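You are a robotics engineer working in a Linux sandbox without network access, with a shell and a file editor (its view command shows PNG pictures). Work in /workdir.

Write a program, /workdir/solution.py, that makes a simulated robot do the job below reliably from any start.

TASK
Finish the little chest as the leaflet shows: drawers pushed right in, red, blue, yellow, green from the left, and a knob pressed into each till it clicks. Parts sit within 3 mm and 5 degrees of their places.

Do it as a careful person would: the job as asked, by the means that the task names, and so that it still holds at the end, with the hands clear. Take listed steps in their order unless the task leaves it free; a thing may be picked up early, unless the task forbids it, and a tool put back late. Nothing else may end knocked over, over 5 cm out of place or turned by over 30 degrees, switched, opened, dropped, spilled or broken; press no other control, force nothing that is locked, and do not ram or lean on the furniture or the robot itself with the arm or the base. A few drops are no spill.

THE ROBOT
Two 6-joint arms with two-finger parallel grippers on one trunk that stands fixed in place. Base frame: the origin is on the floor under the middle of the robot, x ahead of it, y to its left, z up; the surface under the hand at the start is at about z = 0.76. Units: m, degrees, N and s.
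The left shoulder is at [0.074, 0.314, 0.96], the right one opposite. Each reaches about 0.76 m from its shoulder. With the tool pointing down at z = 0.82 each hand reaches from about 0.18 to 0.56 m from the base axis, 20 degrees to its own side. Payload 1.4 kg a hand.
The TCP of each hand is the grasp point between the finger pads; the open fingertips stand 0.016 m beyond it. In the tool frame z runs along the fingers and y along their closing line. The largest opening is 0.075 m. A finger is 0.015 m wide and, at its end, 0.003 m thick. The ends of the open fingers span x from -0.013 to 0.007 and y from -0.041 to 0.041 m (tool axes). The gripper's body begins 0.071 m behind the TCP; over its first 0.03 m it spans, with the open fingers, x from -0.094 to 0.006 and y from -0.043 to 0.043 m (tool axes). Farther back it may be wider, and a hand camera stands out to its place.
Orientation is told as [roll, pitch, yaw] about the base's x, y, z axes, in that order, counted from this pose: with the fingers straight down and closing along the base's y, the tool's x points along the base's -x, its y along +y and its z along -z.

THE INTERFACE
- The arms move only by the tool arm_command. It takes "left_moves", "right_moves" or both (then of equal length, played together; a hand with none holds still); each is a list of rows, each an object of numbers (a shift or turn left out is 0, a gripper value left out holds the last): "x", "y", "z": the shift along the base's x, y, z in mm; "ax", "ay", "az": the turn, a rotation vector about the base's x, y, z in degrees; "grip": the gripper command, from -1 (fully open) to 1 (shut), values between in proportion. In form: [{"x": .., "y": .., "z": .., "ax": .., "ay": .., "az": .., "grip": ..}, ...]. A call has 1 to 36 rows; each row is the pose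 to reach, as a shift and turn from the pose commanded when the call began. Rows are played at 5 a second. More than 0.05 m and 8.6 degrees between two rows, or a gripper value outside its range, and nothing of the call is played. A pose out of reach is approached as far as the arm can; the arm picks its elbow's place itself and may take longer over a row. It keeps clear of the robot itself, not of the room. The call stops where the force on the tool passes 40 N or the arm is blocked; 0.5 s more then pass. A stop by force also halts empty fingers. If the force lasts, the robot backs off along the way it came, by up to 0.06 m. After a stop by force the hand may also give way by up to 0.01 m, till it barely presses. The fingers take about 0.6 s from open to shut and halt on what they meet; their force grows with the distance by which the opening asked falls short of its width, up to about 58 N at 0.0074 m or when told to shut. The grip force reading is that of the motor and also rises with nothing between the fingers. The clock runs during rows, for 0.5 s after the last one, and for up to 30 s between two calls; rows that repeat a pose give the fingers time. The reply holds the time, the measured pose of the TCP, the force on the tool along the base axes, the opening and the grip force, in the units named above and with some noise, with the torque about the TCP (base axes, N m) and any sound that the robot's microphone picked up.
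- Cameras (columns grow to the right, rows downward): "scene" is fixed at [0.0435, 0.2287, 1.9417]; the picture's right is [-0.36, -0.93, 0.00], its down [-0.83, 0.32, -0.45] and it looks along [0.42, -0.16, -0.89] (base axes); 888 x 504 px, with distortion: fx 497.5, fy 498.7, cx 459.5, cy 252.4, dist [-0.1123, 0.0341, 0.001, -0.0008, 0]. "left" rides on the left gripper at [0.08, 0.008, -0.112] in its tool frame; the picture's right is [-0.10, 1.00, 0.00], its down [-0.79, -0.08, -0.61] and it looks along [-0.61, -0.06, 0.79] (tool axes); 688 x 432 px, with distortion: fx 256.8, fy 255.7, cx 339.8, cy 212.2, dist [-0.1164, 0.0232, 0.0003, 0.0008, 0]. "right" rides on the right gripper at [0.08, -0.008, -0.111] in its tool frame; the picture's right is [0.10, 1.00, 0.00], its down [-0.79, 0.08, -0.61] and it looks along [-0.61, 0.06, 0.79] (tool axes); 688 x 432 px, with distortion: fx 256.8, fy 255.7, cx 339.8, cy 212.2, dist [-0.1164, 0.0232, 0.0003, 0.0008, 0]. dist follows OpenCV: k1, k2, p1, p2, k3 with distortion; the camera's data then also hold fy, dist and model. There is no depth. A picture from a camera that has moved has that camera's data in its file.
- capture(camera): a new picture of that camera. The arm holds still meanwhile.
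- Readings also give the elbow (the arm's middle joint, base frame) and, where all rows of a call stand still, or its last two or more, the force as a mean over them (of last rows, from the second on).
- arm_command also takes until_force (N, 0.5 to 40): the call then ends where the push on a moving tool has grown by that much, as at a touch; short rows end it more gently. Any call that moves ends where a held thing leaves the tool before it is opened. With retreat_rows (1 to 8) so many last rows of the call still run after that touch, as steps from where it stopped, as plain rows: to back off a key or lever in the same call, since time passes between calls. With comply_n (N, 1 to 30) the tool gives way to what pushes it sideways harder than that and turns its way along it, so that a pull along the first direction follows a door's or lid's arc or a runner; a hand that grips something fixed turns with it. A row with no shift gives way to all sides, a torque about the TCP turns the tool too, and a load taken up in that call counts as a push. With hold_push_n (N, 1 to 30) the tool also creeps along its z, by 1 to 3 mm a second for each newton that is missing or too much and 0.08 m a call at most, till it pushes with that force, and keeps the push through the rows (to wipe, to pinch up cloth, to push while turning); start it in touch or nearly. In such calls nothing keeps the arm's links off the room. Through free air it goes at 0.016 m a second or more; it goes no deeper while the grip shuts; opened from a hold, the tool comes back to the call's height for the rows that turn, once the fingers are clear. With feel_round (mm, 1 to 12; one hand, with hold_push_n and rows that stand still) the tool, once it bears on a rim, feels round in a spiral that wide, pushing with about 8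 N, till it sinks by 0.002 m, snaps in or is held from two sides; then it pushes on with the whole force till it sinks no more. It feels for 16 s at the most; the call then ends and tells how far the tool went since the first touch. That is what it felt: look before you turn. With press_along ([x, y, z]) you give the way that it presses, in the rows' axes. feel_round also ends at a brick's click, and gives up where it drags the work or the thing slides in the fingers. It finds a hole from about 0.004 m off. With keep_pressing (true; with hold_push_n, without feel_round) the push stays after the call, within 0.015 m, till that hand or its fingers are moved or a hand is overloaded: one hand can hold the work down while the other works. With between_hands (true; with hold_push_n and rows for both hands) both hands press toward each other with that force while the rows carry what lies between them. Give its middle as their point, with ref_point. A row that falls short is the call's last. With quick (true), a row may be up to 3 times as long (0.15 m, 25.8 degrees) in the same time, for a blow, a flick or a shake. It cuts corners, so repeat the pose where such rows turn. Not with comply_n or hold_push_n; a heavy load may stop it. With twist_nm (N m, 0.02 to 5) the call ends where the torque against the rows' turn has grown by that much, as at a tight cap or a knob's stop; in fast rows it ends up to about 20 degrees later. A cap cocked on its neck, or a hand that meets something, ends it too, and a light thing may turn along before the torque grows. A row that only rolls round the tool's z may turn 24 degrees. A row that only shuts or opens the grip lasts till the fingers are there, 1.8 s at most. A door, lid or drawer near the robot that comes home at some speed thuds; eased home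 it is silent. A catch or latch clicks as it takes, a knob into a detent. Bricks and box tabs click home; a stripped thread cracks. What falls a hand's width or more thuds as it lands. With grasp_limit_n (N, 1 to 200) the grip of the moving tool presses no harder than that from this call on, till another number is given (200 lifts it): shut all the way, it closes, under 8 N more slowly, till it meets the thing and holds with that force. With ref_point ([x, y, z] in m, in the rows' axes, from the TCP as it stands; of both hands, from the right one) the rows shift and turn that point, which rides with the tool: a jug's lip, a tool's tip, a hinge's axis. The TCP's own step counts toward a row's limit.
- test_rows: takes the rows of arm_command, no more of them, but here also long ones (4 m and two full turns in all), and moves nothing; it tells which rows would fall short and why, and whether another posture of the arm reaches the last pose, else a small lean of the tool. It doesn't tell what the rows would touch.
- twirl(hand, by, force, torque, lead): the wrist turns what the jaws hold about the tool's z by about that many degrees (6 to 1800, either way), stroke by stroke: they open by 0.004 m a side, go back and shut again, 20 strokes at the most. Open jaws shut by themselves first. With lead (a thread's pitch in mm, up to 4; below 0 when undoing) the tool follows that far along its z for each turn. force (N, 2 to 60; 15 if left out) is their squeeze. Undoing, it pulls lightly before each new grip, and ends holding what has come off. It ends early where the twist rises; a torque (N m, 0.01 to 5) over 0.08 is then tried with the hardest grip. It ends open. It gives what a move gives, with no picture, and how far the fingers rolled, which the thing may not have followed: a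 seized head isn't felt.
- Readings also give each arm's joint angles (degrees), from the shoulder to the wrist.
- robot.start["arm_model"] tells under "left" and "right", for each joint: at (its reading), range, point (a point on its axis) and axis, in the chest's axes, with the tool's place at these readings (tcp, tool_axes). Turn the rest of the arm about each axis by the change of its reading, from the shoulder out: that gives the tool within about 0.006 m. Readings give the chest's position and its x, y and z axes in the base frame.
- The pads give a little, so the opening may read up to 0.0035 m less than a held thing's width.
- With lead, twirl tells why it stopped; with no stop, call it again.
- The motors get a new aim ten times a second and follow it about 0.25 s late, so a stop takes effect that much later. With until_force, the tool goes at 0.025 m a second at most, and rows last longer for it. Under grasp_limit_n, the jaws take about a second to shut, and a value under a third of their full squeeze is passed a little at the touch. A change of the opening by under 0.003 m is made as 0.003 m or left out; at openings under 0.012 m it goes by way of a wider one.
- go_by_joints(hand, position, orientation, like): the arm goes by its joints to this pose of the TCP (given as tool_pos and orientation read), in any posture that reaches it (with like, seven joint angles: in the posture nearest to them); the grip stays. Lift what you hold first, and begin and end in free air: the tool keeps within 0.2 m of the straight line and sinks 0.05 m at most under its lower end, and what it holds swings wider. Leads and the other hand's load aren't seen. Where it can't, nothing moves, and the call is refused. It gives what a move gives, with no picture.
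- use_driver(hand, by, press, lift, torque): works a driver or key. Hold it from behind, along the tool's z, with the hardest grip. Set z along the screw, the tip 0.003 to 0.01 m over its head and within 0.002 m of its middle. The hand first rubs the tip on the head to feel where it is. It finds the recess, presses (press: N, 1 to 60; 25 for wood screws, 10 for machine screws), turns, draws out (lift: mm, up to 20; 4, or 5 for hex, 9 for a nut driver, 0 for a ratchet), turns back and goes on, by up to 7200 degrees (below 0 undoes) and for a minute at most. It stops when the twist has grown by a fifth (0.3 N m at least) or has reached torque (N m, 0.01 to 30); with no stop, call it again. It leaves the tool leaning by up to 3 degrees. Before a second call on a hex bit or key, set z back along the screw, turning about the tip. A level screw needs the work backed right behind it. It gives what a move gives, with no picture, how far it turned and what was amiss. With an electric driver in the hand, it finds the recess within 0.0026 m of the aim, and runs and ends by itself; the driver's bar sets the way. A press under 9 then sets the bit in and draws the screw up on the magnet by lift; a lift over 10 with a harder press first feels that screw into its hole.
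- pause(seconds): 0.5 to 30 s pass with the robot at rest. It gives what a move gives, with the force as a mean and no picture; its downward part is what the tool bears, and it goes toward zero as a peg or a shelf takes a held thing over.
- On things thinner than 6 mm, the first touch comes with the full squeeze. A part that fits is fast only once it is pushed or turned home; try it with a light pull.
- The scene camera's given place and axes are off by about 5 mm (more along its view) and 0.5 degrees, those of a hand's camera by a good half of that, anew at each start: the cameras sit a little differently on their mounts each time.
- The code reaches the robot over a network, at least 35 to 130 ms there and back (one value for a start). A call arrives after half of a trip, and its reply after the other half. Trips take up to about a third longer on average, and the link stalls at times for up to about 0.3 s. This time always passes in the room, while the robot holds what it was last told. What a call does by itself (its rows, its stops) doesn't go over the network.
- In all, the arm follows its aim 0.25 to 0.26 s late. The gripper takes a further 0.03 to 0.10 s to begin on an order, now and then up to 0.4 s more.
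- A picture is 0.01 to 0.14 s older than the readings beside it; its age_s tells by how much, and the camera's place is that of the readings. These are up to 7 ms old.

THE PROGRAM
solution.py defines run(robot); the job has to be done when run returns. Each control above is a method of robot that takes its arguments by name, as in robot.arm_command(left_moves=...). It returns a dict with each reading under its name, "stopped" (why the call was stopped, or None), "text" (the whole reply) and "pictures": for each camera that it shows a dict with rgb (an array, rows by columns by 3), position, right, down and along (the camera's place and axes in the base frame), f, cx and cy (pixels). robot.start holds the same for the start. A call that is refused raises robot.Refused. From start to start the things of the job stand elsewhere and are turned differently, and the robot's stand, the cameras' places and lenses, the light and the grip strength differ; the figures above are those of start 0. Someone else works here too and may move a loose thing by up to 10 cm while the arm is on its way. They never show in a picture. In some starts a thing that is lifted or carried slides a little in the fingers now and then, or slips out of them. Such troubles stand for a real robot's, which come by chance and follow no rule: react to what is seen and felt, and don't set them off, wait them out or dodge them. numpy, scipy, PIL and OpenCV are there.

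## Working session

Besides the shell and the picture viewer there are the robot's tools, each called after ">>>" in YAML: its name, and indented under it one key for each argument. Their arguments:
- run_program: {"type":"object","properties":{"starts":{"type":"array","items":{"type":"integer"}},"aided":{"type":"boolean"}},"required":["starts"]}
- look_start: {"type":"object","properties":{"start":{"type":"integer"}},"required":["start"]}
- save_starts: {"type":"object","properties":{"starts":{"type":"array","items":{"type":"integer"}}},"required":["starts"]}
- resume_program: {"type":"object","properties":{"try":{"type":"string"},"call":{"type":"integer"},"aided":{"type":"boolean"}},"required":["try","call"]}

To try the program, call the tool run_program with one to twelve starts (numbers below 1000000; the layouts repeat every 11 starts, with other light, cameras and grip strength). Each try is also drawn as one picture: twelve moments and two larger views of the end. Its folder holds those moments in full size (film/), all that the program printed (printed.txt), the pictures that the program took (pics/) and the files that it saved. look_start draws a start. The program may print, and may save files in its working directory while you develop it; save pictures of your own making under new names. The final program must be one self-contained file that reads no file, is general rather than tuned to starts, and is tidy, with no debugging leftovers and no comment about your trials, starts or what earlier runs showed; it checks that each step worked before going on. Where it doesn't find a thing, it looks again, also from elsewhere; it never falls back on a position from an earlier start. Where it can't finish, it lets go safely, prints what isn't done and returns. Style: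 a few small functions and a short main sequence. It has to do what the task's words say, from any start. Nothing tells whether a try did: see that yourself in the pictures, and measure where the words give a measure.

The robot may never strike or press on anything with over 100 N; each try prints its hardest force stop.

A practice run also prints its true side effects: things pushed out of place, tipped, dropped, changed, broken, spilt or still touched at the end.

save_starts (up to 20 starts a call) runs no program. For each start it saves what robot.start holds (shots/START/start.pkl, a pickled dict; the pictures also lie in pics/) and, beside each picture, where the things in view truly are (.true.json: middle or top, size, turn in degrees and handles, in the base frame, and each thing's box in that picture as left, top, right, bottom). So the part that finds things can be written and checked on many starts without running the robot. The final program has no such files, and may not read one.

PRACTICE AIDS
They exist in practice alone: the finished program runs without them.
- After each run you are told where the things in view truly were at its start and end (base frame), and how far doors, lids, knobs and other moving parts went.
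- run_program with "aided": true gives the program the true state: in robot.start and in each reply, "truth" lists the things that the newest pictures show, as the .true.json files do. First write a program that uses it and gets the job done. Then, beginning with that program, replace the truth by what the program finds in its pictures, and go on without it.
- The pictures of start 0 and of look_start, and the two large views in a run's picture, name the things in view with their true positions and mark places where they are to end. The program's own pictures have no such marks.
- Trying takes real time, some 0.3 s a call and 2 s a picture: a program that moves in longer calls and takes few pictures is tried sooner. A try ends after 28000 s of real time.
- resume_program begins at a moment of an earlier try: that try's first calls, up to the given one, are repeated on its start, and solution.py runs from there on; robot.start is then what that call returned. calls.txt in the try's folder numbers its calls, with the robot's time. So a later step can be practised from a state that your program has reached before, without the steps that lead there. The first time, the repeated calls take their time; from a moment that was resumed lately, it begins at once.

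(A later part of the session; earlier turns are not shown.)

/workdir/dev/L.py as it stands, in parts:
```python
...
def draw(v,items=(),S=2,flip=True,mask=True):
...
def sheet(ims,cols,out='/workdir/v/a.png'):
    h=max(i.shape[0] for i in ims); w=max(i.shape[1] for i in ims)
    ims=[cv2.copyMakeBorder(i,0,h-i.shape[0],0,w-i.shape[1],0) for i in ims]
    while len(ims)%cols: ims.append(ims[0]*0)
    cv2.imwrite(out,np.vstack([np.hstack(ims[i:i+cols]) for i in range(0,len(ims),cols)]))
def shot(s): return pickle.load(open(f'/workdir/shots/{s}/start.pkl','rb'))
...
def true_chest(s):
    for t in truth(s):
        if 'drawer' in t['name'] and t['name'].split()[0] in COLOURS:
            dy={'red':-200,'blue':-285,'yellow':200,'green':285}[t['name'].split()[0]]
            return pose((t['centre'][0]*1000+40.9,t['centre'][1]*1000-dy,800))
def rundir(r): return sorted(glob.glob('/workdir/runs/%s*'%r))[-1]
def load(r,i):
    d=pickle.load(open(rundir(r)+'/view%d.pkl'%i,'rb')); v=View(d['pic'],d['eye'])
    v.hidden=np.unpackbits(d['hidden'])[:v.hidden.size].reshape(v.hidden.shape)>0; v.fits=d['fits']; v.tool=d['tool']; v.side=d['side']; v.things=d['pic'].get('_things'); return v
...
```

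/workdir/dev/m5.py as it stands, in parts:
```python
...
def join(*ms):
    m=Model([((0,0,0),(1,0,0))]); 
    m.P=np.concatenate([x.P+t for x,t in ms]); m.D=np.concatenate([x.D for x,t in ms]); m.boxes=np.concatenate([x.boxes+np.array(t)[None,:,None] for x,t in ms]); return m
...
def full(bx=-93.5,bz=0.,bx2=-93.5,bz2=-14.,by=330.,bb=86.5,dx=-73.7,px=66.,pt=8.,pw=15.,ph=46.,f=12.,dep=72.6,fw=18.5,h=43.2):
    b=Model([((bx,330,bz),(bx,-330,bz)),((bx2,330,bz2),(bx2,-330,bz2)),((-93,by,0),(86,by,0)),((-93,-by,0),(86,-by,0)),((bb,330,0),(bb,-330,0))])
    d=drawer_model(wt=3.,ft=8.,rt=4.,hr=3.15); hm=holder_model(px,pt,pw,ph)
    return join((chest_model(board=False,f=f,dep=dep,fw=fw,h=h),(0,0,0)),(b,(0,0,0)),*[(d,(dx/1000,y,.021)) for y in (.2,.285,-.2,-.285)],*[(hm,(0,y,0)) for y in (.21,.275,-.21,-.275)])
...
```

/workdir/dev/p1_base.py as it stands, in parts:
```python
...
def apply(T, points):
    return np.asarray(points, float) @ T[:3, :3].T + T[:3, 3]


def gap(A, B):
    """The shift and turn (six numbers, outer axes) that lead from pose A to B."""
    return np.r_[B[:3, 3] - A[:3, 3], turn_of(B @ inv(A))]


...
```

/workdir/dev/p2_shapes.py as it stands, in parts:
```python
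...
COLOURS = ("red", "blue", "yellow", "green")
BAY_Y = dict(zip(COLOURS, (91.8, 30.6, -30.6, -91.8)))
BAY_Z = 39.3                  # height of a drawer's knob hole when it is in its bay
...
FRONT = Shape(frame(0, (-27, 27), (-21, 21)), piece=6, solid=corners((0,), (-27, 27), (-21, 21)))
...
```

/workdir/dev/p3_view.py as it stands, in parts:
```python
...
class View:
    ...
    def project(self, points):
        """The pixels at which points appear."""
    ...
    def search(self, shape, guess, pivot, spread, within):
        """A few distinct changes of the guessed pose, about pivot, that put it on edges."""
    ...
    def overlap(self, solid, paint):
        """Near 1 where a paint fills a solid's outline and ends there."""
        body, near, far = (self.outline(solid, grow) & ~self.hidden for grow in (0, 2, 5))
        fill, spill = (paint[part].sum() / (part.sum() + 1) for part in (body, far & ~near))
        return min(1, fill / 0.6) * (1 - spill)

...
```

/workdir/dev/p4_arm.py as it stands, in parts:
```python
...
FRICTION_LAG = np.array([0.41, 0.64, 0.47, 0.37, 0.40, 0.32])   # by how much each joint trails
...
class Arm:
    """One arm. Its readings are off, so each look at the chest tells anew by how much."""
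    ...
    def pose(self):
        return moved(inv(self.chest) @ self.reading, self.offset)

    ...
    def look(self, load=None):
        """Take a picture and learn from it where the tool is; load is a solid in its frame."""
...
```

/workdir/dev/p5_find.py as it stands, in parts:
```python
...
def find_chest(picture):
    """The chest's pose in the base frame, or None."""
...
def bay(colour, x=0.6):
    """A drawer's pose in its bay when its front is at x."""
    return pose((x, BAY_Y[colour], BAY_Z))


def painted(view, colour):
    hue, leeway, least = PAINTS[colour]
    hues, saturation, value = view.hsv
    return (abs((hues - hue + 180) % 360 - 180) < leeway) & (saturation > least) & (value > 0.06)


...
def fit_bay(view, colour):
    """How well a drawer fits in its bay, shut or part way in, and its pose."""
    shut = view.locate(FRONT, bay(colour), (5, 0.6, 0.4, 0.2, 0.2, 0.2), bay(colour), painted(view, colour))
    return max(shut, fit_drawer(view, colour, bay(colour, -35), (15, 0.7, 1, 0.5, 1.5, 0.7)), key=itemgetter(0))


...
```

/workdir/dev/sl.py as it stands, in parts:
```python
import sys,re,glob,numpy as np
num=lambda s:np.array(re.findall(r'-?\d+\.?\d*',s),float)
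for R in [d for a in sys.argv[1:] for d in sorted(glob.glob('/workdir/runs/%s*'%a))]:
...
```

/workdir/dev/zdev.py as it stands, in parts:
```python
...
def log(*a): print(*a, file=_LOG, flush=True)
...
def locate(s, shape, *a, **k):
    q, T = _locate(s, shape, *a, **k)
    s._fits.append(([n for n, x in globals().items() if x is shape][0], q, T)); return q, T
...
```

View /workdir/runs/023_start13/film.png

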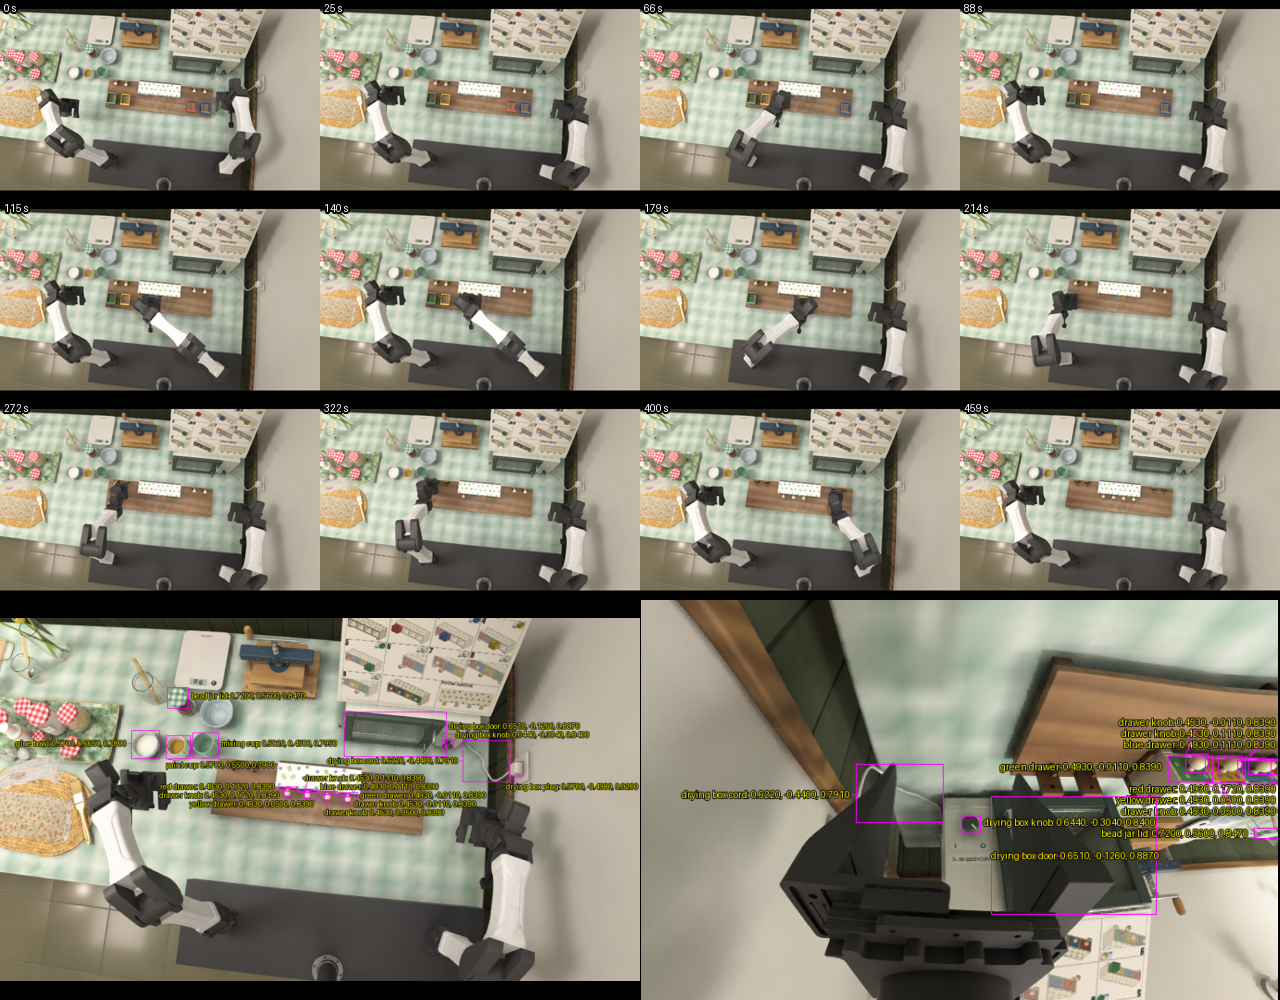

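```bash
cd /workdir/dev; R=$(ls -d /workdir/runs/023*); f(){ awk "/$1 /{p=1} p{print} /$2 /{exit}" $R/log.txt | grep -v '   miss' | sed 's/  */ /g' | cut -c1-130; }; f view18 view25; echo ....; f view42 view53
```

```text
 #47 view18 r q0.74 [ -67.9 32.5 43.3 | -0.1 -32.5 0.2] moved by [ 0.2 0.3 0.3 0. -0.1 -0. ]
 = see_held [ -70.9 32.0 41.4 | -0.1 -0.8 0.1]
line miss [-0.1 -1.5 -0.9 0.1 0.8 -0.1]
 #48 t117 r n3 [ -66.6 32.2 44.4 | 0.4 -32.0 -0.2] w53.3 F[-0.1 1.8 -0.4] 
 #49 view19 r q0.72 [ -66.4 32.2 44.2 | 0.3 -32.0 -0.2] moved by [ 0.2 0. -0.2 -0. 0. -0. ]
 = see_held [ -69.7 31.7 42.4 | 0.3 0.2 -0.1]
line miss [-1.3 -1. -0.7 -0.3 -0.2 0.1]
 #50 t123 r n24 [ -58.0 28.6 42.9 | -1.6 -29.9 2.0] w53.3 F[-7.2 -8.2 2. ] 
depth 4.60293401792471
 #51 t125 r n4 [ -78.1 30.2 34.4 | -0.7 -31.7 0.5] w53.3 F[4.4 6.3 0.1] 
 #52 view20 r q0.74 [ -78.0 29.8 33.5 | -0.9 -32.0 0.5] moved by [ 0.1 -0.5 -0.9 -0.2 -0.3 -0.1]
 = see_held [ -81.3 29.2 31.7 | -0.8 0.4 -0.1]
line miss [10.3 1.6 10.2 0.8 -0.4 0.1]
 #53 t127 r n3 [ -64.9 33.2 50.1 | 0.5 -32.6 -0.2] w53.3 F[-3.5 -5.3 -0.1] 
 #54 view21 r q0.73 [ -64.4 34.0 50.9 | 0.7 -32.4 -0.2] moved by [0.5 0.8 0.8 0.2 0.2 0. ]
 = see_held [ -67.5 33.6 49.0 | 0.6 1.0 0.4]
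line miss [-3.5 -3.4 -6.4 -0.6 -1. -0.4]
 #55 t129 r n3 [ -67.5 27.9 35.1 | -0.5 -33.2 0.0] w53.3 F[ 0.1 -2.1 -0.4] 
 #56 view22 r q0.74 [ -68.1 27.4 34.7 | -0.5 -33.2 0.1] moved by [-0.6 -0.5 -0.4 0. 0. 0.1]
 = see_held [ -71.1 26.9 32.8 | -0.4 -0.7 0.1]
line miss [ 0.1 3.6 7.9 0.4 0.7 -0.1]
 #57 t131 r n3 [ -68.5 31.8 49.0 | -0.0 -32.4 0.3] w53.3 F[-4.1 -6.6 -0.5] 
 #58 view23 r q0.74 [ -67.6 31.9 49.8 | 0.0 -32.4 0.0] moved by [ 0.9 0.1 0.7 0. -0. -0.2]
 = see_held [ -70.6 31.5 47.8 | 0.1 0.9 0.4]
line miss [-0.4 -1.4 -5.3 -0.1 -0.9 -0.4]
 #59 t133 r n3 [ -69.7 28.5 38.3 | -0.6 -33.0 -0.1] w53.3 F[ 2.8 3.3 -0.5] 
 #60 view24 r q0.76 [ -70.5 28.1 38.0 | -0.6 -32.9 0.1] moved by [-0.8 -0.3 -0.3 -0. 0. 0.2]
 = see_held [ -72.7 27.7 35.9 | -0.5 -0.6 0.2]
line miss [ 1.7 2.7 5. 0.5 0.6 -0.2]
 #61 t140 r n24 [ -50.4 29.6 41.1 | -0.0 -33.6 -0.2] w53.3 F[-1.9 -3.3 -0.3] 
depth 13.358787216286558
 #62 t141 r n3 [ -39.0 30.6 42.5 | 0.0 -32.2 -0.4] w53.3 F[-2.2 -4.2 -1.8] 
 #63 t142 r n2 [ -38.3 31.6 43.0 | 0.4 -32.4 -0.6] w68.4 F[-1.6 -3. -0.2] 
 #64 t143 r n3 [ -60.5 33.0 77.4 | 0.2 -32.4 -0.4] w68.4 F[ 0.3 -0.9 -2.7] 
< insert_drawer [ -41.3 30.2 40.4 | -0.0 0.2 0.1]
> push_drawer (Bench, blue)
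 #65 t150 r n30 [ -89.2 -449.2 143.1 | 0.5 -20.5 -0.6] w75.1 F[-2.2 0.7 -0.4] 
 #66 t156 l n28 [ -69.7 33.4 38.9 | 0.4 -54.7 0.2] w31.4 F[-4.1 2.6 1.9] 
 #67 view25 l q0.69 [ -69.9 33.0 37.8 | 1.3 -55.0 -1.1] moved by [-0.2 -0.4 -1.1 0.5 -0.3 -0.6]
....
 #119 view42 l q0.82 [ 40.6 213.2 35.4 | 0.6 -49.5 0.3] moved by [ 0.1 1.1 -0.7 0.1 -0.1 0. ]
 #120 t268 l n3 [ 41.5 210.4 36.2 | 0.0 -49.8 0.2] w35.9 F[ 0.7 1.5 -1.6] 
 #121 view43 l q0.80 [ 41.4 210.3 36.2 | 0.1 -49.9 0.1] moved by [-0. -0.1 0. 0.1 -0.1 -0. ]
 #122 t270 l n2 [ 42.1 209.5 37.2 | -0.1 -50.0 0.1] w18.5 F[-0.1 0.4 -0.1] 
 #123 view44 l q0.82 [ 42.1 209.5 36.9 | -0.0 -50.1 0.0] moved by [ 0. -0. -0.4 0.1 -0.1 0. ]
 = see_held [ 48.8 209.5 33.6 | 0.1 -0.1 0.0]
 #124 t272 l n5 [ 16.9 210.7 38.4 | -0.1 -50.0 0.4] w18.5 F[ 2.1 -0.5 -0.3] 
< draw_knob True
> insert_knob (left, red)
 #125 t275 l n12 [ -62.2 92.2 40.3 | -0.1 -53.5 -0.7] w18.5 F[-1.5 1. 0.2] 
 #126 view45 l q0.82 [ -61.4 93.3 39.9 | 0.9 -53.3 -1.9] moved by [ 0.8 1. -0.3 0.6 0.2 -0.3]
 = see_held [ -54.5 93.1 37.0 | 0.5 0.1 -0.4]
line miss [28. -1.2 5. -0.5 -0.1 0.4]
 #127 t277 l n3 [ -33.0 92.2 42.4 | -0.0 -53.2 -0.8] w18.5 F[-2.6 0.9 0.4] 
 #128 view46 l q0.79 [ -32.8 91.7 42.4 | -0.0 -53.2 -0.9] moved by [ 0.2 -0.4 -0. 0. 0.1 -0.1]
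 = see_held [ -26.0 91.6 39.5 | -0.0 0.2 -0.1]
line miss [-0.5 0.2 2.5 0. -0.2 0.1]
 #129 t279 l n3 [ -35.2 93.4 44.3 | 0.4 -53.2 -0.6] w18.5 F[-0.6 1.3 -0.3] 
 #130 view47 l q0.77 [ -34.9 93.5 43.9 | 0.4 -53.3 -0.8] moved by [ 0.3 0. -0.5 0.1 -0.1 -0.1]
 = see_held [ -28.1 93.4 41.0 | 0.3 0.1 0.4]
line miss [ 1.6 -1.8 1. -0.3 -0.1 -0.4]
 #131 t281 l n3 [ -32.6 90.3 45.1 | -0.3 -53.4 -0.7] w18.5 F[-1.3 1. 1.3] 
 #132 view48 l q0.78 [ -32.5 90.2 45.4 | -0.3 -53.4 -0.8] moved by [ 0.1 -0.1 0.3 0. -0. -0.1]
 = see_held [ -25.8 90.1 42.5 | -0.2 -0.0 -0.3]
line miss [-0.7 1.8 -0.5 0.2 0. 0.3]
 #133 t283 l n3 [ -33.3 91.8 45.0 | -0.1 -53.4 -0.6] w18.5 F[ 0.8 -1. -0.4] 
 #134 view49 l q0.76 [ -33.0 91.6 44.9 | 0.1 -53.4 -0.9] moved by [ 0.4 -0.2 -0.1 0.1 -0. -0.2]
 = see_held [ -26.3 91.6 42.0 | 0.1 -0.1 0.0]
line miss [-0.2 0.2 -0. -0.1 0.1 -0. ]
 #135 t289 l n24 [ -29.5 91.8 34.2 | 1.3 -50.1 -2.8] w18.5 F[-8.9 0.9 3.4] 
 #136 view50 l q0.77 [ -30.1 91.3 34.5 | 1.1 -49.9 -2.8] moved by [-0.6 -0.6 0.3 -0.1 0.2 -0.2]
 = see_held [ -23.4 91.1 31.0 | 0.8 3.4 -1.2]
depth -0.48583555415386925
 #137 t291 l n3 [ -39.7 91.5 40.9 | -0.4 -53.1 -0.1] w18.5 F[ 2.4 -0.8 -0.9] 
 #138 view51 l q0.82 [ -38.8 91.8 40.4 | -0.1 -53.3 -0.5] moved by [ 0.9 0.3 -0.4 0.2 -0.2 -0.1]
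 = fit_drawer (0.50, [ -3.6 91.9 40.2 | 0.0 0.6 -0.0])
 = fit_bay (0.73, [ 3.0 91.9 39.4 | 0.0 -0.0 0.0])
 #139 view52 l q0.83 [ -38.8 91.8 40.4 | -0.1 -53.3 -0.5] moved by [-0. -0. -0. 0. -0. -0.]
 = see_held [ -32.2 91.8 37.5 | -0.1 0.0 0.2]
line miss [ 5.7 -0. 4.5 0.1 -0. -0.2]
 #140 t294 l n3 [ -32.8 91.4 46.3 | -0.1 -53.4 -0.5] w18.5 F[ 0.5 -0.6 -1.5] 
 #141 view53 l q0.78 [ -32.6 91.3 46.3 | -0.1 -53.3 -0.6] moved by [ 0.2 -0.1 0. 0. 0. -0.1]
```

```bash
cd /workdir/dev; cat > pl.py <<'E'
from L import *
import re
num=lambda s:np.array(re.findall(r'-?\d+\.?\d*',s),float)
for R in [d for a in sys.argv[1:] for d in sorted(glob.glob('/workdir/runs/%s*'%a))]:
    col=None; out=''
    for l in open(R+'/log.txt'):
        if l.startswith('> insert_knob'): col=l.split(', ')[1].strip(')\n')
        elif l.startswith('> insert_drawer'): col=None
        elif '= see_held' in l: n=num(l[l.index('['):]); T=pose(n[:3],n[3:6])
        elif l.startswith('depth') and col:
            t=(T@pose((23,0,0)))[:3,3]-(0,BAY_Y[col],BAY_Z); out+=' (%.1f|%.1f %.1f)'%tuple(t)
    if out: print(R.split('/')[-1][:11],out)
E
python pl.py 015 016 019 021 023
cat > fl.py <<'E'
from L import *
np.set_printoptions(precision=2)
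for R in [d for a in sys.argv[1:] for d in sorted(glob.glob('/workdir/runs/%s*'%a))]:
    if not os.path.exists(R+'/moves.pkl'): continue
    Q=pickle.load(open(R+'/moves.pkl','rb'))
    for side in ('left','right'):
        M=[m for m in Q if m['side']==side]; E=[[] for _ in range(6)]
        for p,m in zip(M,M[1:]):
            if m['o'].get('touching') or p['o'].get('touching') or abs(p['q1']-m['q0']).max()>0.1: continue
            for j in range(6):
                d=m['goal'][j]-m['q0'][j]; s=np.sign(m['goal'][j]-m['prev'][j]); d0=p['q1'][j]-p['q0'][j]
                if abs(d)>0.3 and abs(d0)>0.3 and s==np.sign(d) and m['l0'][j]*s<-0.6*FRICTION_LAG[j] and m['l1'][j]*s>0:
                    E[j].append((abs(m['l0'][j])+abs(m['l1'][j])-(m['q1'][j]-m['goal'][j])*s)/2)
        print(R.split('/')[-1][:11].ljust(11),side[0],' '.join('%.2f±%.2f(%2d)'%(np.median(e),1.48*np.median(abs(e-np.median(e))),len(e)) if len(e)>2 else '      -      ' for e in map(np.array,E)))
E
python fl.py 015 016 023
```

```text
015_start5  (-16.8|-91.3 -11.4) (-16.9|-30.1 -11.1) (-17.4|30.7 -10.5) (-18.4|91.7 -10.9)
016_start10  (-16.8|-92.3 -10.9) (-18.5|-30.3 -11.6) (-19.8|30.8 -10.7) (-17.2|92.1 -11.1)
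016_start12  (-17.8|-92.3 -11.0) (-24.2|-31.5 -11.0) (-15.0|30.5 -10.7) (-15.1|30.5 -10.7) (-18.7|92.0 -11.2)
016_start14  (-18.3|-91.3 -10.8) (-17.4|-30.6 -11.2) (-17.7|30.1 -10.6) (-17.8|91.8 -11.0) (-17.6|91.8 -11.0)
016_start16  (-17.6|-91.6 -12.2) (-17.6|-91.6 -12.2) (-17.9|-91.7 -12.3)
016_start2  (-14.8|-91.7 -11.5) (-14.8|-91.7 -11.6) (-17.7|-30.5 -10.9) (-17.8|-30.5 -10.9)
016_start4  (-16.7|-91.5 -11.4) (-18.8|-31.2 -11.4) (-19.1|30.4 -10.7) (-17.1|92.1 -10.6)
016_start6  (-18.5|-91.9 -11.2) (-18.6|-91.9 -11.4) (-16.9|-29.8 -10.6) (-18.9|30.7 -11.8) (-17.7|91.9 -11.4)
016_start8  (-17.5|-92.0 -11.2) (-16.5|-31.0 -10.9) (-17.4|30.7 -10.5) (-17.7|92.3 -10.8)
019_start8  (10.1|-0.1 -1.0) (9.9|-0.5 -0.1) (9.1|-0.7 0.0)
021_start8  (10.6|-0.7 -0.7) (3.5|0.5 -3.9) (2.8|-0.1 -4.0) (2.5|-0.3 -3.2) (1.4|0.6 -4.7) (5.0|-1.2 -6.3) (3.7|-0.3 -5.7) (-7.6|3.7 -2.2) (4.5|0.4 0.1)
023_start13  (-0.4|-1.2 -9.7) (6.3|-0.5 -0.2) (8.7|-0.0 -0.6) (7.6|1.0 -0.9) (7.0|0.8 -0.4)
015_start5  l 0.35±0.18( 3)       -       0.41±0.11( 4) 0.36±0.30( 6)       -             -      
015_start5  r 0.38±0.17( 6)       -       0.34±0.45( 3) 0.52±0.08( 3) 0.31±0.17( 6) 0.40±0.24( 9)
016_start10 l 0.31±0.06( 6)       -       0.33±0.17( 7) 0.34±0.19( 6) 0.16±0.09( 7) 0.28±0.12( 5)
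016_start10 r 0.38±0.03( 4)       -       0.55±0.09( 6) 0.60±0.17( 6) 0.45±0.07( 5) 0.25±0.04( 4)
016_start12 l 0.39±0.05(10) 0.87±0.03( 4) 0.36±0.15( 9) 0.32±0.25(12) 0.33±0.13(12) 0.27±0.05( 9)
016_start12 r 0.42±0.10(10) 0.61±0.00( 3) 0.33±0.18(10) 0.42±0.14(11) 0.45±0.09( 8) 0.30±0.13( 8)
016_start14 l 0.35±0.04( 5)       -       0.46±0.11( 5) 0.54±0.18( 6) 0.28±0.12( 6) 0.26±0.06( 4)
016_start14 r 0.42±0.04( 8)       -       0.47±0.08( 6) 0.56±0.06( 8) 0.31±0.15(11) 0.23±0.12( 7)
016_start4  l       -             -       0.72±0.28( 3) 0.60±0.27( 6)       -             -      
016_start4  r 0.40±0.06( 7)       -             -       0.36±0.04( 3) 0.35±0.26( 7) 0.28±0.06( 9)
016_start6  l 0.37±0.04( 7)       -       0.53±0.17( 8) 0.63±0.25( 8) 0.35±0.16( 8) 0.35±0.09( 6)
016_start6  r 0.29±0.06( 7)       -       0.53±0.04( 5) 0.47±0.17( 9) 0.27±0.13( 7) 0.27±0.09( 6)
016_start8  l 0.29±0.06( 7)       -       0.39±0.13( 7) 0.49±0.26( 8) 0.20±0.12( 5) 0.26±0.02( 6)
016_start8  r 0.33±0.05( 9)       -       0.55±0.02( 4) 0.61±0.22( 6) 0.27±0.07( 9) 0.20±0.05( 8)
023_start13 l 0.42±0.04( 6)       -       0.39±0.12( 5) 0.37±0.26( 8) 0.43±0.10( 7) 0.19±0.10( 9)
023_start13 r 0.36±0.11( 9) 0.63±0.05( 4) 0.33±0.32(10) 0.21±0.34(14) 0.29±0.08(12) 0.18±0.18( 8)
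```

```bash
cd /workdir/dev; python - <<'E'
from L import *
np.set_printoptions(precision=2,linewidth=200)
Q=pickle.load(open(rundir('023')+'/moves.pkl','rb'))
for m in Q:
    if 44<=m['call']<=59 or 127<=m['call']<=133: print(m['call'],'want',m['goal']-m['q0'],'got',m['q1']-m['q0'],'l0',m['l0'],'l1',m['l1'])
print([m['q0'].round(0) for m in Q if m['call']==55])
E
sed -n 108,130p p4_arm.py
```

```text
44 want [ 23.69  28.49 -51.74  29.87   8.86  17.17] got [ 23.6   27.78 -51.14  29.71   8.61  17.32] l0 [ 0.3  -0.42 -0.36  0.25  0.25 -0.26] l1 [ 0.41  0.64 -0.47  0.37  0.4   0.32]
46 want [-0.36  1.38 -3.32  1.61 -1.33  0.11] got [-0.32  1.83 -4.05  2.03 -1.37  0.02] l0 [ 0.41  0.64 -0.47  0.37  0.4   0.32] l1 [-0.3   0.59 -0.47  0.36 -0.37  0.3 ]
48 want [-0.31  0.01 -0.28  0.65 -0.77  0.12] got [-0.35  0.01 -0.38  0.34 -0.68  0.01] l0 [-0.3   0.59 -0.47  0.36 -0.37  0.3 ] l1 [-0.29  0.01 -0.33  0.29 -0.32  0.32]
50 want [-2.    2.94 -5.25  1.35 -0.8  -2.08] got [-1.34  2.69 -5.28  4.15 -1.6  -2.29] l0 [-0.29  0.01 -0.33  0.29 -0.32  0.32] l1 [-1.07  0.9  -0.44 -2.47  0.48 -0.1 ]
51 want [ 2.2  -3.72  7.87 -5.28  2.21  2.98] got [ 2.45 -3.19  8.25 -5.28  2.22  3.29] l0 [-1.07  0.9  -0.44 -2.47  0.48 -0.1 ] l1 [ 0.41 -0.64  0.47 -0.37  0.4   0.32]
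53 want [-0.98  0.08 -2.16  0.66 -0.53 -1.17] got [-1.15  0.13 -3.7   1.64 -0.67 -1.33] l0 [ 0.41 -0.64  0.47 -0.37  0.4   0.32] l1 [-0.35  0.38 -0.47  0.29 -0.3  -0.28]
55 want [ 0.57 -0.59  3.01 -2.21  1.46  0.53] got [ 0.36 -0.26  4.27 -3.44  1.44  0.37] l0 [-0.35  0.38 -0.47  0.29 -0.3  -0.28] l1 [ 0.31 -0.49  0.47 -0.37  0.38  0.24]
57 want [-0.05  0.34 -2.85  2.7  -0.75  0.33] got [ 0.    0.07 -3.67  3.7  -0.93 -0.06] l0 [ 0.31 -0.49  0.47 -0.37  0.38  0.24] l1 [-0.05  0.64 -0.47  0.37 -0.32  0.32]
59 want [ 0.28 -0.19  2.06 -2.14  1.01  0.42] got [ 0.25 -0.09  2.9  -2.46  0.9   0.51] l0 [-0.05  0.64 -0.47  0.37 -0.32  0.32] l1 [ 0.29 -0.54  0.47 -0.37  0.34  0.23]
127 want [-2.59  3.46 -5.94  1.72 -2.03 -1.15] got [-2.73  4.01 -5.89  1.19 -2.26 -1.25] l0 [ 0.41  0.64 -0.38  0.    0.4   0.32] l1 [-0.41  0.64 -0.47  0.37 -0.4  -0.28]
129 want [ 0.1  -0.59  0.06  0.4   0.24  0.1 ] got [ 0.21 -0.82  0.36  0.64  0.76  0.37] l0 [-0.41  0.64 -0.47  0.37 -0.4  -0.28] l1 [ 0.17 -0.49  0.31  0.27  0.28  0.21]
131 want [-0.08  0.08 -0.34  0.03 -0.46 -0.12] got [ 0.    0.19 -0.51 -0.01 -0.66 -0.07] l0 [ 0.17 -0.49  0.31  0.27  0.28  0.21] l1 [-0.35  0.31 -0.34  0.04 -0.3  -0.27]
133 want [-0.07 -0.07  0.2  -0.    0.25  0.02] got [ 0.   -0.1   0.22 -0.    0.43  0.19] l0 [-0.35  0.31 -0.34  0.04 -0.3  -0.27] l1 [-0.34 -0.4   0.32 -0.    0.28 -0.17]
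[array([ 57.,  49.,  65.,  42., 118.,  51.])]
    def grip(self, opening):
        self.play([row((), opening)] * 2)

    def follow(self, path, opening=None, touching=False):
        """Play a path of poses; each joint is led by as much as friction holds it back."""
        before = last = angles = self.angles
        aim = self.joints.forward(before + self.lag)[0]
        lead, shift, rows = np.zeros(6), np.zeros(6), []
        for target in path:
            angles = self.angles_for(target, angles)[0]
            going = abs(angles - last) > 0.06
            share = np.minimum(1, 0.65 + 0.2 * abs(angles - before))
            lead = np.where(going, FRICTION_LAG * share * np.sign(angles - last), lead)
            last = np.where(going, angles, last)
            step = gap(aim, self.joints.forward(angles + lead)[0]) - shift
            shift += step / max(1, norm(step[:3]) / 48, norm(step[3:]) / 8.2)
            rows.append(row(shift, opening))
        self.play(rows)
        self.lag = angles + lead - self.angles
        if not touching:
            slid = (self.angles - before) * lead > 0.15 * FRICTION_LAG
            self.lag = np.where(slid, lead, np.clip(self.lag, -FRICTION_LAG, FRICTION_LAG))
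```

```bash
cd /workdir/dev; python - <<'E'
from L import *
np.set_printoptions(precision=2,linewidth=200)
rows=[]
for R in sorted(glob.glob('/workdir/runs/0[12]*')):
    if not os.path.exists(R+'/moves.pkl') or R.split('/')[-1][:3]<'015' or '021' in R: continue
    Q=pickle.load(open(R+'/moves.pkl','rb'))
    for side in ('left','right'):
        M=[m for m in Q if m['side']==side]
        for p,m in zip(M,M[1:]):
            if m['o'].get('touching') or abs(p['q1']-m['q0']).max()>0.15 or p['o'].get('touching'): continue
            for j in range(6):
                d=m['goal'][j]-m['q0'][j]; s=np.sign(d); last=(m['goal'][j]-m['prev'][j])*s
                if abs(d)>0.15 and last>0: rows.append((j,m['n'],abs(d),last,(m['q1'][j]-m['goal'][j])*s,m['l0'][j]*s/FRICTION_LAG[j]))
A=np.array(rows)
for j in range(6):
    print('joint',j+1)
    for lo,hi in ((0.03,0.1),(0.1,0.2),(0.2,0.4),(0.4,0.7),(0.7,1.2),(1.2,3)):
        out='  last step %.2f-%.2f'%(lo,hi)
        for name,k in (('n3 rev',(A[:,1]==3)&(A[:,5]<-0.5)),('n3 same',(A[:,1]==3)&(A[:,5]>0.5)),('n4-7',(A[:,1]>3)&(A[:,1]<8)),('n8+',A[:,1]>=8)):
            e=A[k&(A[:,0]==j)&(A[:,3]>=lo)&(A[:,3]<hi),4]
            out+=' | %s %s'%(name,'%5.2f±%.2f(%3d)'%(e.mean(),e.std(),len(e)) if len(e)>2 else '       -       ')
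        print(out)
E
```

```text
joint 1
  last step 0.03-0.10 | n3 rev -0.06±0.10( 15) | n3 same -0.05±0.10( 20) | n4-7  0.04±0.36( 28) | n8+ -3.01±0.55( 42)
  last step 0.10-0.20 | n3 rev -0.07±0.11( 18) | n3 same -0.13±0.11(  8) | n4-7  0.05±0.19( 36) | n8+ -0.03±0.13( 11)
  last step 0.20-0.40 | n3 rev  0.03±0.15( 17) | n3 same        -        | n4-7  0.05±0.19( 24) | n8+ -0.14±0.49( 29)
  last step 0.40-0.70 | n3 rev  0.17±0.13( 28) | n3 same        -        | n4-7        -        | n8+ -0.01±0.16( 16)
  last step 0.70-1.20 | n3 rev        -        | n3 same        -        | n4-7  0.07±0.11(  5) | n8+  0.02±0.14( 18)
  last step 1.20-3.00 | n3 rev  0.43±0.08(  3) | n3 same        -        | n4-7        -        | n8+        -       
joint 2
  last step 0.03-0.10 | n3 rev -0.09±0.15( 25) | n3 same -0.12±0.18( 25) | n4-7        -        | n8+        -       
  last step 0.10-0.20 | n3 rev -0.12±0.29(  8) | n3 same -0.01±0.18(  9) | n4-7        -        | n8+        -       
  last step 0.20-0.40 | n3 rev -0.01±0.28(  4) | n3 same -0.05±0.17( 22) | n4-7  0.11±0.60( 25) | n8+ -17.65±9.22( 52)
  last step 0.40-0.70 | n3 rev        -        | n3 same  0.04±0.16( 25) | n4-7  0.07±0.23( 39) | n8+ -0.01±0.31( 40)
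  last step 0.70-1.20 | n3 rev        -        | n3 same        -        | n4-7  0.08±0.16( 10) | n8+ -0.06±0.25( 36)
  last step 1.20-3.00 | n3 rev  0.42±0.18(  5) | n3 same        -        | n4-7  0.06±0.24( 29) | n8+  0.04±0.18( 48)
joint 3
  last step 0.03-0.10 | n3 rev  0.02±0.23( 27) | n3 same -0.00±0.26(  9) | n4-7  0.22±0.19(  5) | n8+        -       
  last step 0.10-0.20 | n3 rev  0.18±0.30( 21) | n3 same -0.03±0.30(  8) | n4-7  0.43±0.26(  7) | n8+        -       
  last step 0.20-0.40 | n3 rev  0.22±0.30( 16) | n3 same -0.04±0.41(  6) | n4-7  0.40±0.73( 10) | n8+  0.12±0.25(  5)
  last step 0.40-0.70 | n3 rev  0.29±0.42( 22) | n3 same  0.17±0.34(  9) | n4-7  0.15±0.31( 43) | n8+ -0.81±1.77( 47)
  last step 0.70-1.20 | n3 rev  0.40±0.48(  8) | n3 same  0.02±0.39( 20) | n4-7  0.08±0.28( 35) | n8+ -0.18±0.39( 40)
  last step 1.20-3.00 | n3 rev        -        | n3 same -0.09±0.12(  6) | n4-7 -0.05±0.39( 12) | n8+  0.05±0.43( 10)
joint 4
  last step 0.03-0.10 | n3 rev  0.09±0.34( 22) | n3 same  0.21±0.31( 16) | n4-7  0.01±0.42(  9) | n8+        -       
  last step 0.10-0.20 | n3 rev  0.24±0.31( 24) | n3 same -0.07±0.32( 18) | n4-7 -0.17±0.33( 23) | n8+ -0.47±0.44(  9)
  last step 0.20-0.40 | n3 rev  0.00±0.36( 16) | n3 same -0.03±0.46( 23) | n4-7  0.26±2.04( 14) | n8+ -13.88±14.36( 57)
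  last step 0.40-0.70 | n3 rev  0.64±0.49(  4) | n3 same  0.00±0.64( 15) | n4-7 -0.34±0.50(  5) | n8+ -7.02±12.69( 58)
  last step 0.70-1.20 | n3 rev        -        | n3 same  0.10±0.36(  3) | n4-7 -0.15±0.45( 13) | n8+ -0.22±0.39( 44)
  last step 1.20-3.00 | n3 rev        -        | n3 same        -        | n4-7  0.03±0.40( 61) | n8+ -2.69±6.23( 50)
joint 5
  last step 0.03-0.10 | n3 rev  0.17±0.20( 31) | n3 same  0.12±0.27( 16) | n4-7  0.05±0.24( 34) | n8+ -0.07±0.11(  6)
  last step 0.10-0.20 | n3 rev  0.10±0.22( 21) | n3 same  0.02±0.14( 12) | n4-7  0.03±0.31( 22) | n8+  0.58±2.10( 16)
  last step 0.20-0.40 | n3 rev -0.01±0.24( 28) | n3 same -0.03±0.31(  4) | n4-7  0.06±0.35( 17) | n8+  0.28±1.33( 33)
  last step 0.40-0.70 | n3 rev  0.17±0.20( 19) | n3 same        -        | n4-7 -0.03±0.21( 10) | n8+  0.05±0.23( 16)
  last step 0.70-1.20 | n3 rev  0.14±0.40(  4) | n3 same        -        | n4-7  0.42±1.76( 16) | n8+ -0.05±0.17(  7)
  last step 1.20-3.00 | n3 rev        -        | n3 same        -        | n4-7  0.25±0.11(  3) | n8+        -       
joint 6
  last step 0.03-0.10 | n3 rev  0.04±0.20( 16) | n3 same -0.02±0.16( 25) | n4-7 -0.08±0.23( 30) | n8+ -3.45±0.93( 44)
  last step 0.10-0.20 | n3 rev  0.13±0.19( 15) | n3 same -0.02±0.15( 15) | n4-7 -0.03±0.16( 23) | n8+ -0.25±0.13( 10)
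  last step 0.20-0.40 | n3 rev  0.11±0.24( 17) | n3 same        -        | n4-7  0.16±0.40( 32) | n8+ -0.21±0.39( 34)
  last step 0.40-0.70 | n3 rev  0.24±0.20( 17) | n3 same -0.04±0.08(  6) | n4-7  0.22±0.15( 10) | n8+ -0.04±0.25( 25)
  last step 0.70-1.20 | n3 rev  0.09±0.30(  3) | n3 same        -        | n4-7 -0.02±0.10(  4) | n8+ -0.08±0.20(  9)
  last step 1.20-3.00 | n3 rev  0.23±0.22(  3) | n3 same        -        | n4-7        -        | n8+        -       
```

```bash
cd /workdir/dev; R=$(ls -d /workdir/runs/023*); grep -B3 "fit_bay" $R/log.txt | grep -o "view[0-9]* . q[0-9.]*\|fit_bay (0...." | paste -s | sed 's/\tview/\nview/g' | grep fit_bay | cut -c1-60 | tr '\n' ';'; python - <<'E'
from L import *
import re
ids=[int(re.search(r'view(\d+)',l).group(1)) for l in open(rundir('023')+'/log.txt') if ' view' in l][-4:]
ims=[]
for i,c in zip(ids,COLOURS):
    v=load('023',i); q,T=fit_bay(v,c); P=painted(v,c)
    s=v.locate(FRONT, bay(c), (5, 0.6, 0.4, 0.2, 0.2, 0.2), bay(c)); print(c,q,v.overlap(apply(T,FRONT.solid),P),'no paint',s[0],s[1][:3,3])
    a=draw(v,[(FRONT,T)],3,mask=True); b=cv2.resize(np.uint8(P)*255,None,fx=3,fy=3,interpolation=0)[::-1,::-1]
    u=(v.size-v.project(T[:3,3])).astype(int)*3
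    sl=(slice(u[1]-130,u[1]+130),slice(u[0]-170,u[0]+170)); ims+=[a[sl],cv2.cvtColor(b[sl].copy(),cv2.COLOR_GRAY2BGR)]
sheet(ims,4)
E
```

```text
view3 l q0.80	fit_bay (0.00,	fit_bay (0.00,	fit_bay (0.00,	f;view4 r q0.73	fit_bay (0.00,	fit_bay (0.00,	fit_bay (0.00,	f;view11 l q0.82	fit_bay (0.66,;view13 r q0.76	fit_bay (0.00,	fit_bay (0.00,	fit_bay (0.00,;view26 l q0.82	fit_bay (0.54,;view33 l q0.85	fit_bay (0.80,;view39 r q0.79	fit_bay (0.68,;view51 l q0.82	fit_bay (0.73,;view55 l q0.88	fit_bay (0.65,;view65 l q0.86	fit_bay (0.44,;view74 r q0.77	fit_bay (0.68,;view82 r q0.77	fit_bay (0.60,;view83 l q0.86	fit_bay (0.64,;view84 l q0.86	fit_bay (0.39,;view85 l q0.85	fit_bay (0.75,;view86 r q0.78	fit_bay (0.62,;red 0.6383030241164562 1.0 no paint 0.6383030241164562 [ 1.3 91.9 39.5]
blue 0.3861612000085548 0.809204510819872 no paint 0.6258625926740355 [ 1.2 31.  39.4]
yellow 0.7506803073499302 1.0 no paint 0.7268720183397106 [  1.7 -30.2  39.2]
green 0.6195423438515023 0.955278369333739 no paint 0.6471994776270812 [  1.2 -92.1  39.4]
```

View /workdir/v/a.png

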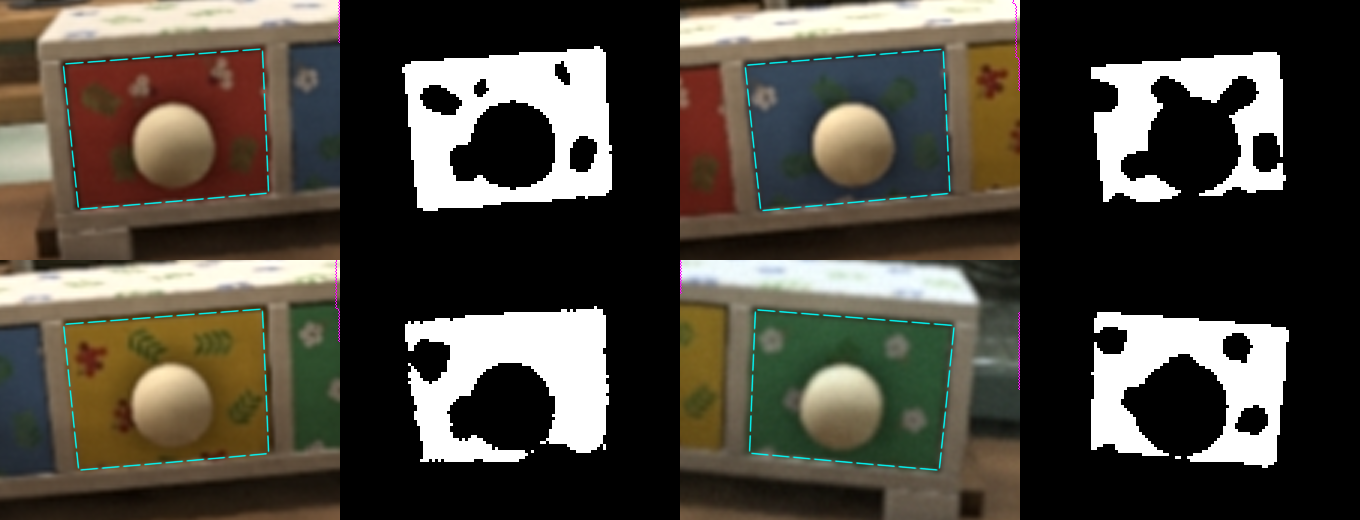

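>>> save_starts:
  starts: [100,101,102,103,104,105,106,107,108,109,110,111,112,113,114,115,116,117,118,119]

```text
shots/100: start.pkl, pics/000_scene.true.json, pics/000_right.true.json, pics/000_left.true.json
shots/101: start.pkl, pics/000_scene.true.json, pics/000_right.true.json, pics/000_left.true.json
shots/102: start.pkl, pics/000_scene.true.json, pics/000_right.true.json, pics/000_left.true.json
shots/103: start.pkl, pics/000_scene.true.json, pics/000_right.true.json, pics/000_left.true.json
shots/104: start.pkl, pics/000_scene.true.json, pics/000_right.true.json, pics/000_left.true.json
shots/105: start.pkl, pics/000_scene.true.json, pics/000_right.true.json, pics/000_left.true.json
shots/106: start.pkl, pics/000_scene.true.json, pics/000_right.true.json, pics/000_left.true.json
shots/107: start.pkl, pics/000_scene.true.json, pics/000_right.true.json, pics/000_left.true.json
shots/108: start.pkl, pics/000_scene.true.json, pics/000_right.true.json, pics/000_left.true.json
shots/109: start.pkl, pics/000_scene.true.json, pics/000_right.true.json, pics/000_left.true.json
shots/110: start.pkl, pics/000_scene.true.json, pics/000_right.true.json, pics/000_left.true.json
shots/111: start.pkl, pics/000_scene.true.json, pics/000_right.true.json, pics/000_left.true.json
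shots/112: start.pkl, pics/000_scene.true.json, pics/000_right.true.json, pics/000_left.true.json
shots/113: start.pkl, pics/000_scene.true.json, pics/000_right.true.json, pics/000_left.true.json
shots/114: start.pkl, pics/000_scene.true.json, pics/000_right.true.json, pics/000_left.true.json
shots/115: start.pkl, pics/000_scene.true.json, pics/000_right.true.json, pics/000_left.true.json
shots/116: start.pkl, pics/000_scene.true.json, pics/000_right.true.json, pics/000_left.true.json
shots/117: start.pkl, pics/000_scene.true.json, pics/000_right.true.json, pics/000_left.true.json
shots/118: start.pkl, pics/000_scene.true.json, pics/000_right.true.json, pics/000_left.true.json
shots/119: start.pkl, pics/000_scene.true.json, pics/000_right.true.json, pics/000_left.true.json
```

>>> save_starts:
  starts: [120,121,122,123,124,125,126,127,128,129,130,131,132,133,134,135,136,137,138,139]

```text
shots/120: start.pkl, pics/000_scene.true.json, pics/000_right.true.json, pics/000_left.true.json
shots/121: start.pkl, pics/000_scene.true.json, pics/000_right.true.json, pics/000_left.true.json
shots/122: start.pkl, pics/000_scene.true.json, pics/000_right.true.json, pics/000_left.true.json
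shots/123: start.pkl, pics/000_scene.true.json, pics/000_right.true.json, pics/000_left.true.json
shots/124: start.pkl, pics/000_scene.true.json, pics/000_right.true.json, pics/000_left.true.json
shots/125: start.pkl, pics/000_scene.true.json, pics/000_right.true.json, pics/000_left.true.json
shots/126: start.pkl, pics/000_scene.true.json, pics/000_right.true.json, pics/000_left.true.json
shots/127: start.pkl, pics/000_scene.true.json, pics/000_right.true.json, pics/000_left.true.json
shots/128: start.pkl, pics/000_scene.true.json, pics/000_right.true.json, pics/000_left.true.json
shots/129: start.pkl, pics/000_scene.true.json, pics/000_right.true.json, pics/000_left.true.json
shots/130: start.pkl, pics/000_scene.true.json, pics/000_right.true.json, pics/000_left.true.json
shots/131: start.pkl, pics/000_scene.true.json, pics/000_right.true.json, pics/000_left.true.json
shots/132: start.pkl, pics/000_scene.true.json, pics/000_right.true.json, pics/000_left.true.json
shots/133: start.pkl, pics/000_scene.true.json, pics/000_right.true.json, pics/000_left.true.json
shots/134: start.pkl, pics/000_scene.true.json, pics/000_right.true.json, pics/000_left.true.json
shots/135: start.pkl, pics/000_scene.true.json, pics/000_right.true.json, pics/000_left.true.json
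shots/136: start.pkl, pics/000_scene.true.json, pics/000_right.true.json, pics/000_left.true.json
shots/137: start.pkl, pics/000_scene.true.json, pics/000_right.true.json, pics/000_left.true.json
shots/138: start.pkl, pics/000_scene.true.json, pics/000_right.true.json, pics/000_left.true.json
shots/139: start.pkl, pics/000_scene.true.json, pics/000_right.true.json, pics/000_left.true.json
```

```bash
cd /workdir/dev; nproc; cat > b1.py <<'E'
from L import *
S=list(range(20))+list(range(100,140)); out={}; errs=[]
for s in S:
    st=shot(s)
    class R: start=st
    C=true_chest(s); F=find_chest(st['pictures']['scene'])
    e=gap(C,F) if F is not None else np.full(6,999.); errs.append(e)
    for side in ('left','right'):
        arm=Arm(R,side); pic=st['pictures'][side]
        arm.chest=F if F is not None else C
        class Rb:
            def capture(self,camera): return dict(pictures={side:pic},text='')
        arm.robot=Rb()
        try: v=arm.look()
        except Trouble: out[s,side]=None; continue
        out[s,side]=dict(eye=v.eye,q=v.quality,hidden=np.packbits(v.hidden),offset=arm.offset,mount=gap(arm.told_mount,arm.mount))
pickle.dump(out,open('b1.pkl','wb')); E=np.array(errs)
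print('chest err max',abs(E).max(0),'sd',E.std(0))
print('lost',[k for k,v in out.items() if v is None]); print('q<0.55',[(k,round(v['q'],2)) for k,v in out.items() if v and v['q']<0.55])
M=np.array([v['mount'] for v in out.values() if v]); print('mount sd',M.std(0),'unfitted',(abs(M).max(1)<1e-6).sum())
E
time python b1.py
```

```text
2
chest err max [25.5 23.6 11.5  0.   0.   0.9] sd [8.7 7.6 5.  0.  0.  0.3]
lost []
q<0.55 [((1, 'left'), np.float64(0.49)), ((3, 'left'), np.float64(0.53)), ((4, 'left'), np.float64(0.49)), ((11, 'right'), np.float64(0.5)), ((15, 'left'), np.float64(0.53)), ((16, 'left'), np.float64(0.47)), ((102, 'left'), np.float64(0.53)), ((103, 'left'), np.float64(0.53)), ((104, 'left'), np.float64(0.49)), ((115, 'left'), np.float64(0.53)), ((126, 'left'), np.float64(0.53)), ((127, 'left'), np.float64(0.52)), ((127, 'right'), np.float64(0.5)), ((133, 'left'), np.float64(0.53)), ((136, 'left'), np.float64(0.49))]
mount sd [2.3 2.1 2.7 0.  0.  0. ] unfitted 0
real	4m51.173s
user	4m48.984s
sys	0m2.104s
```

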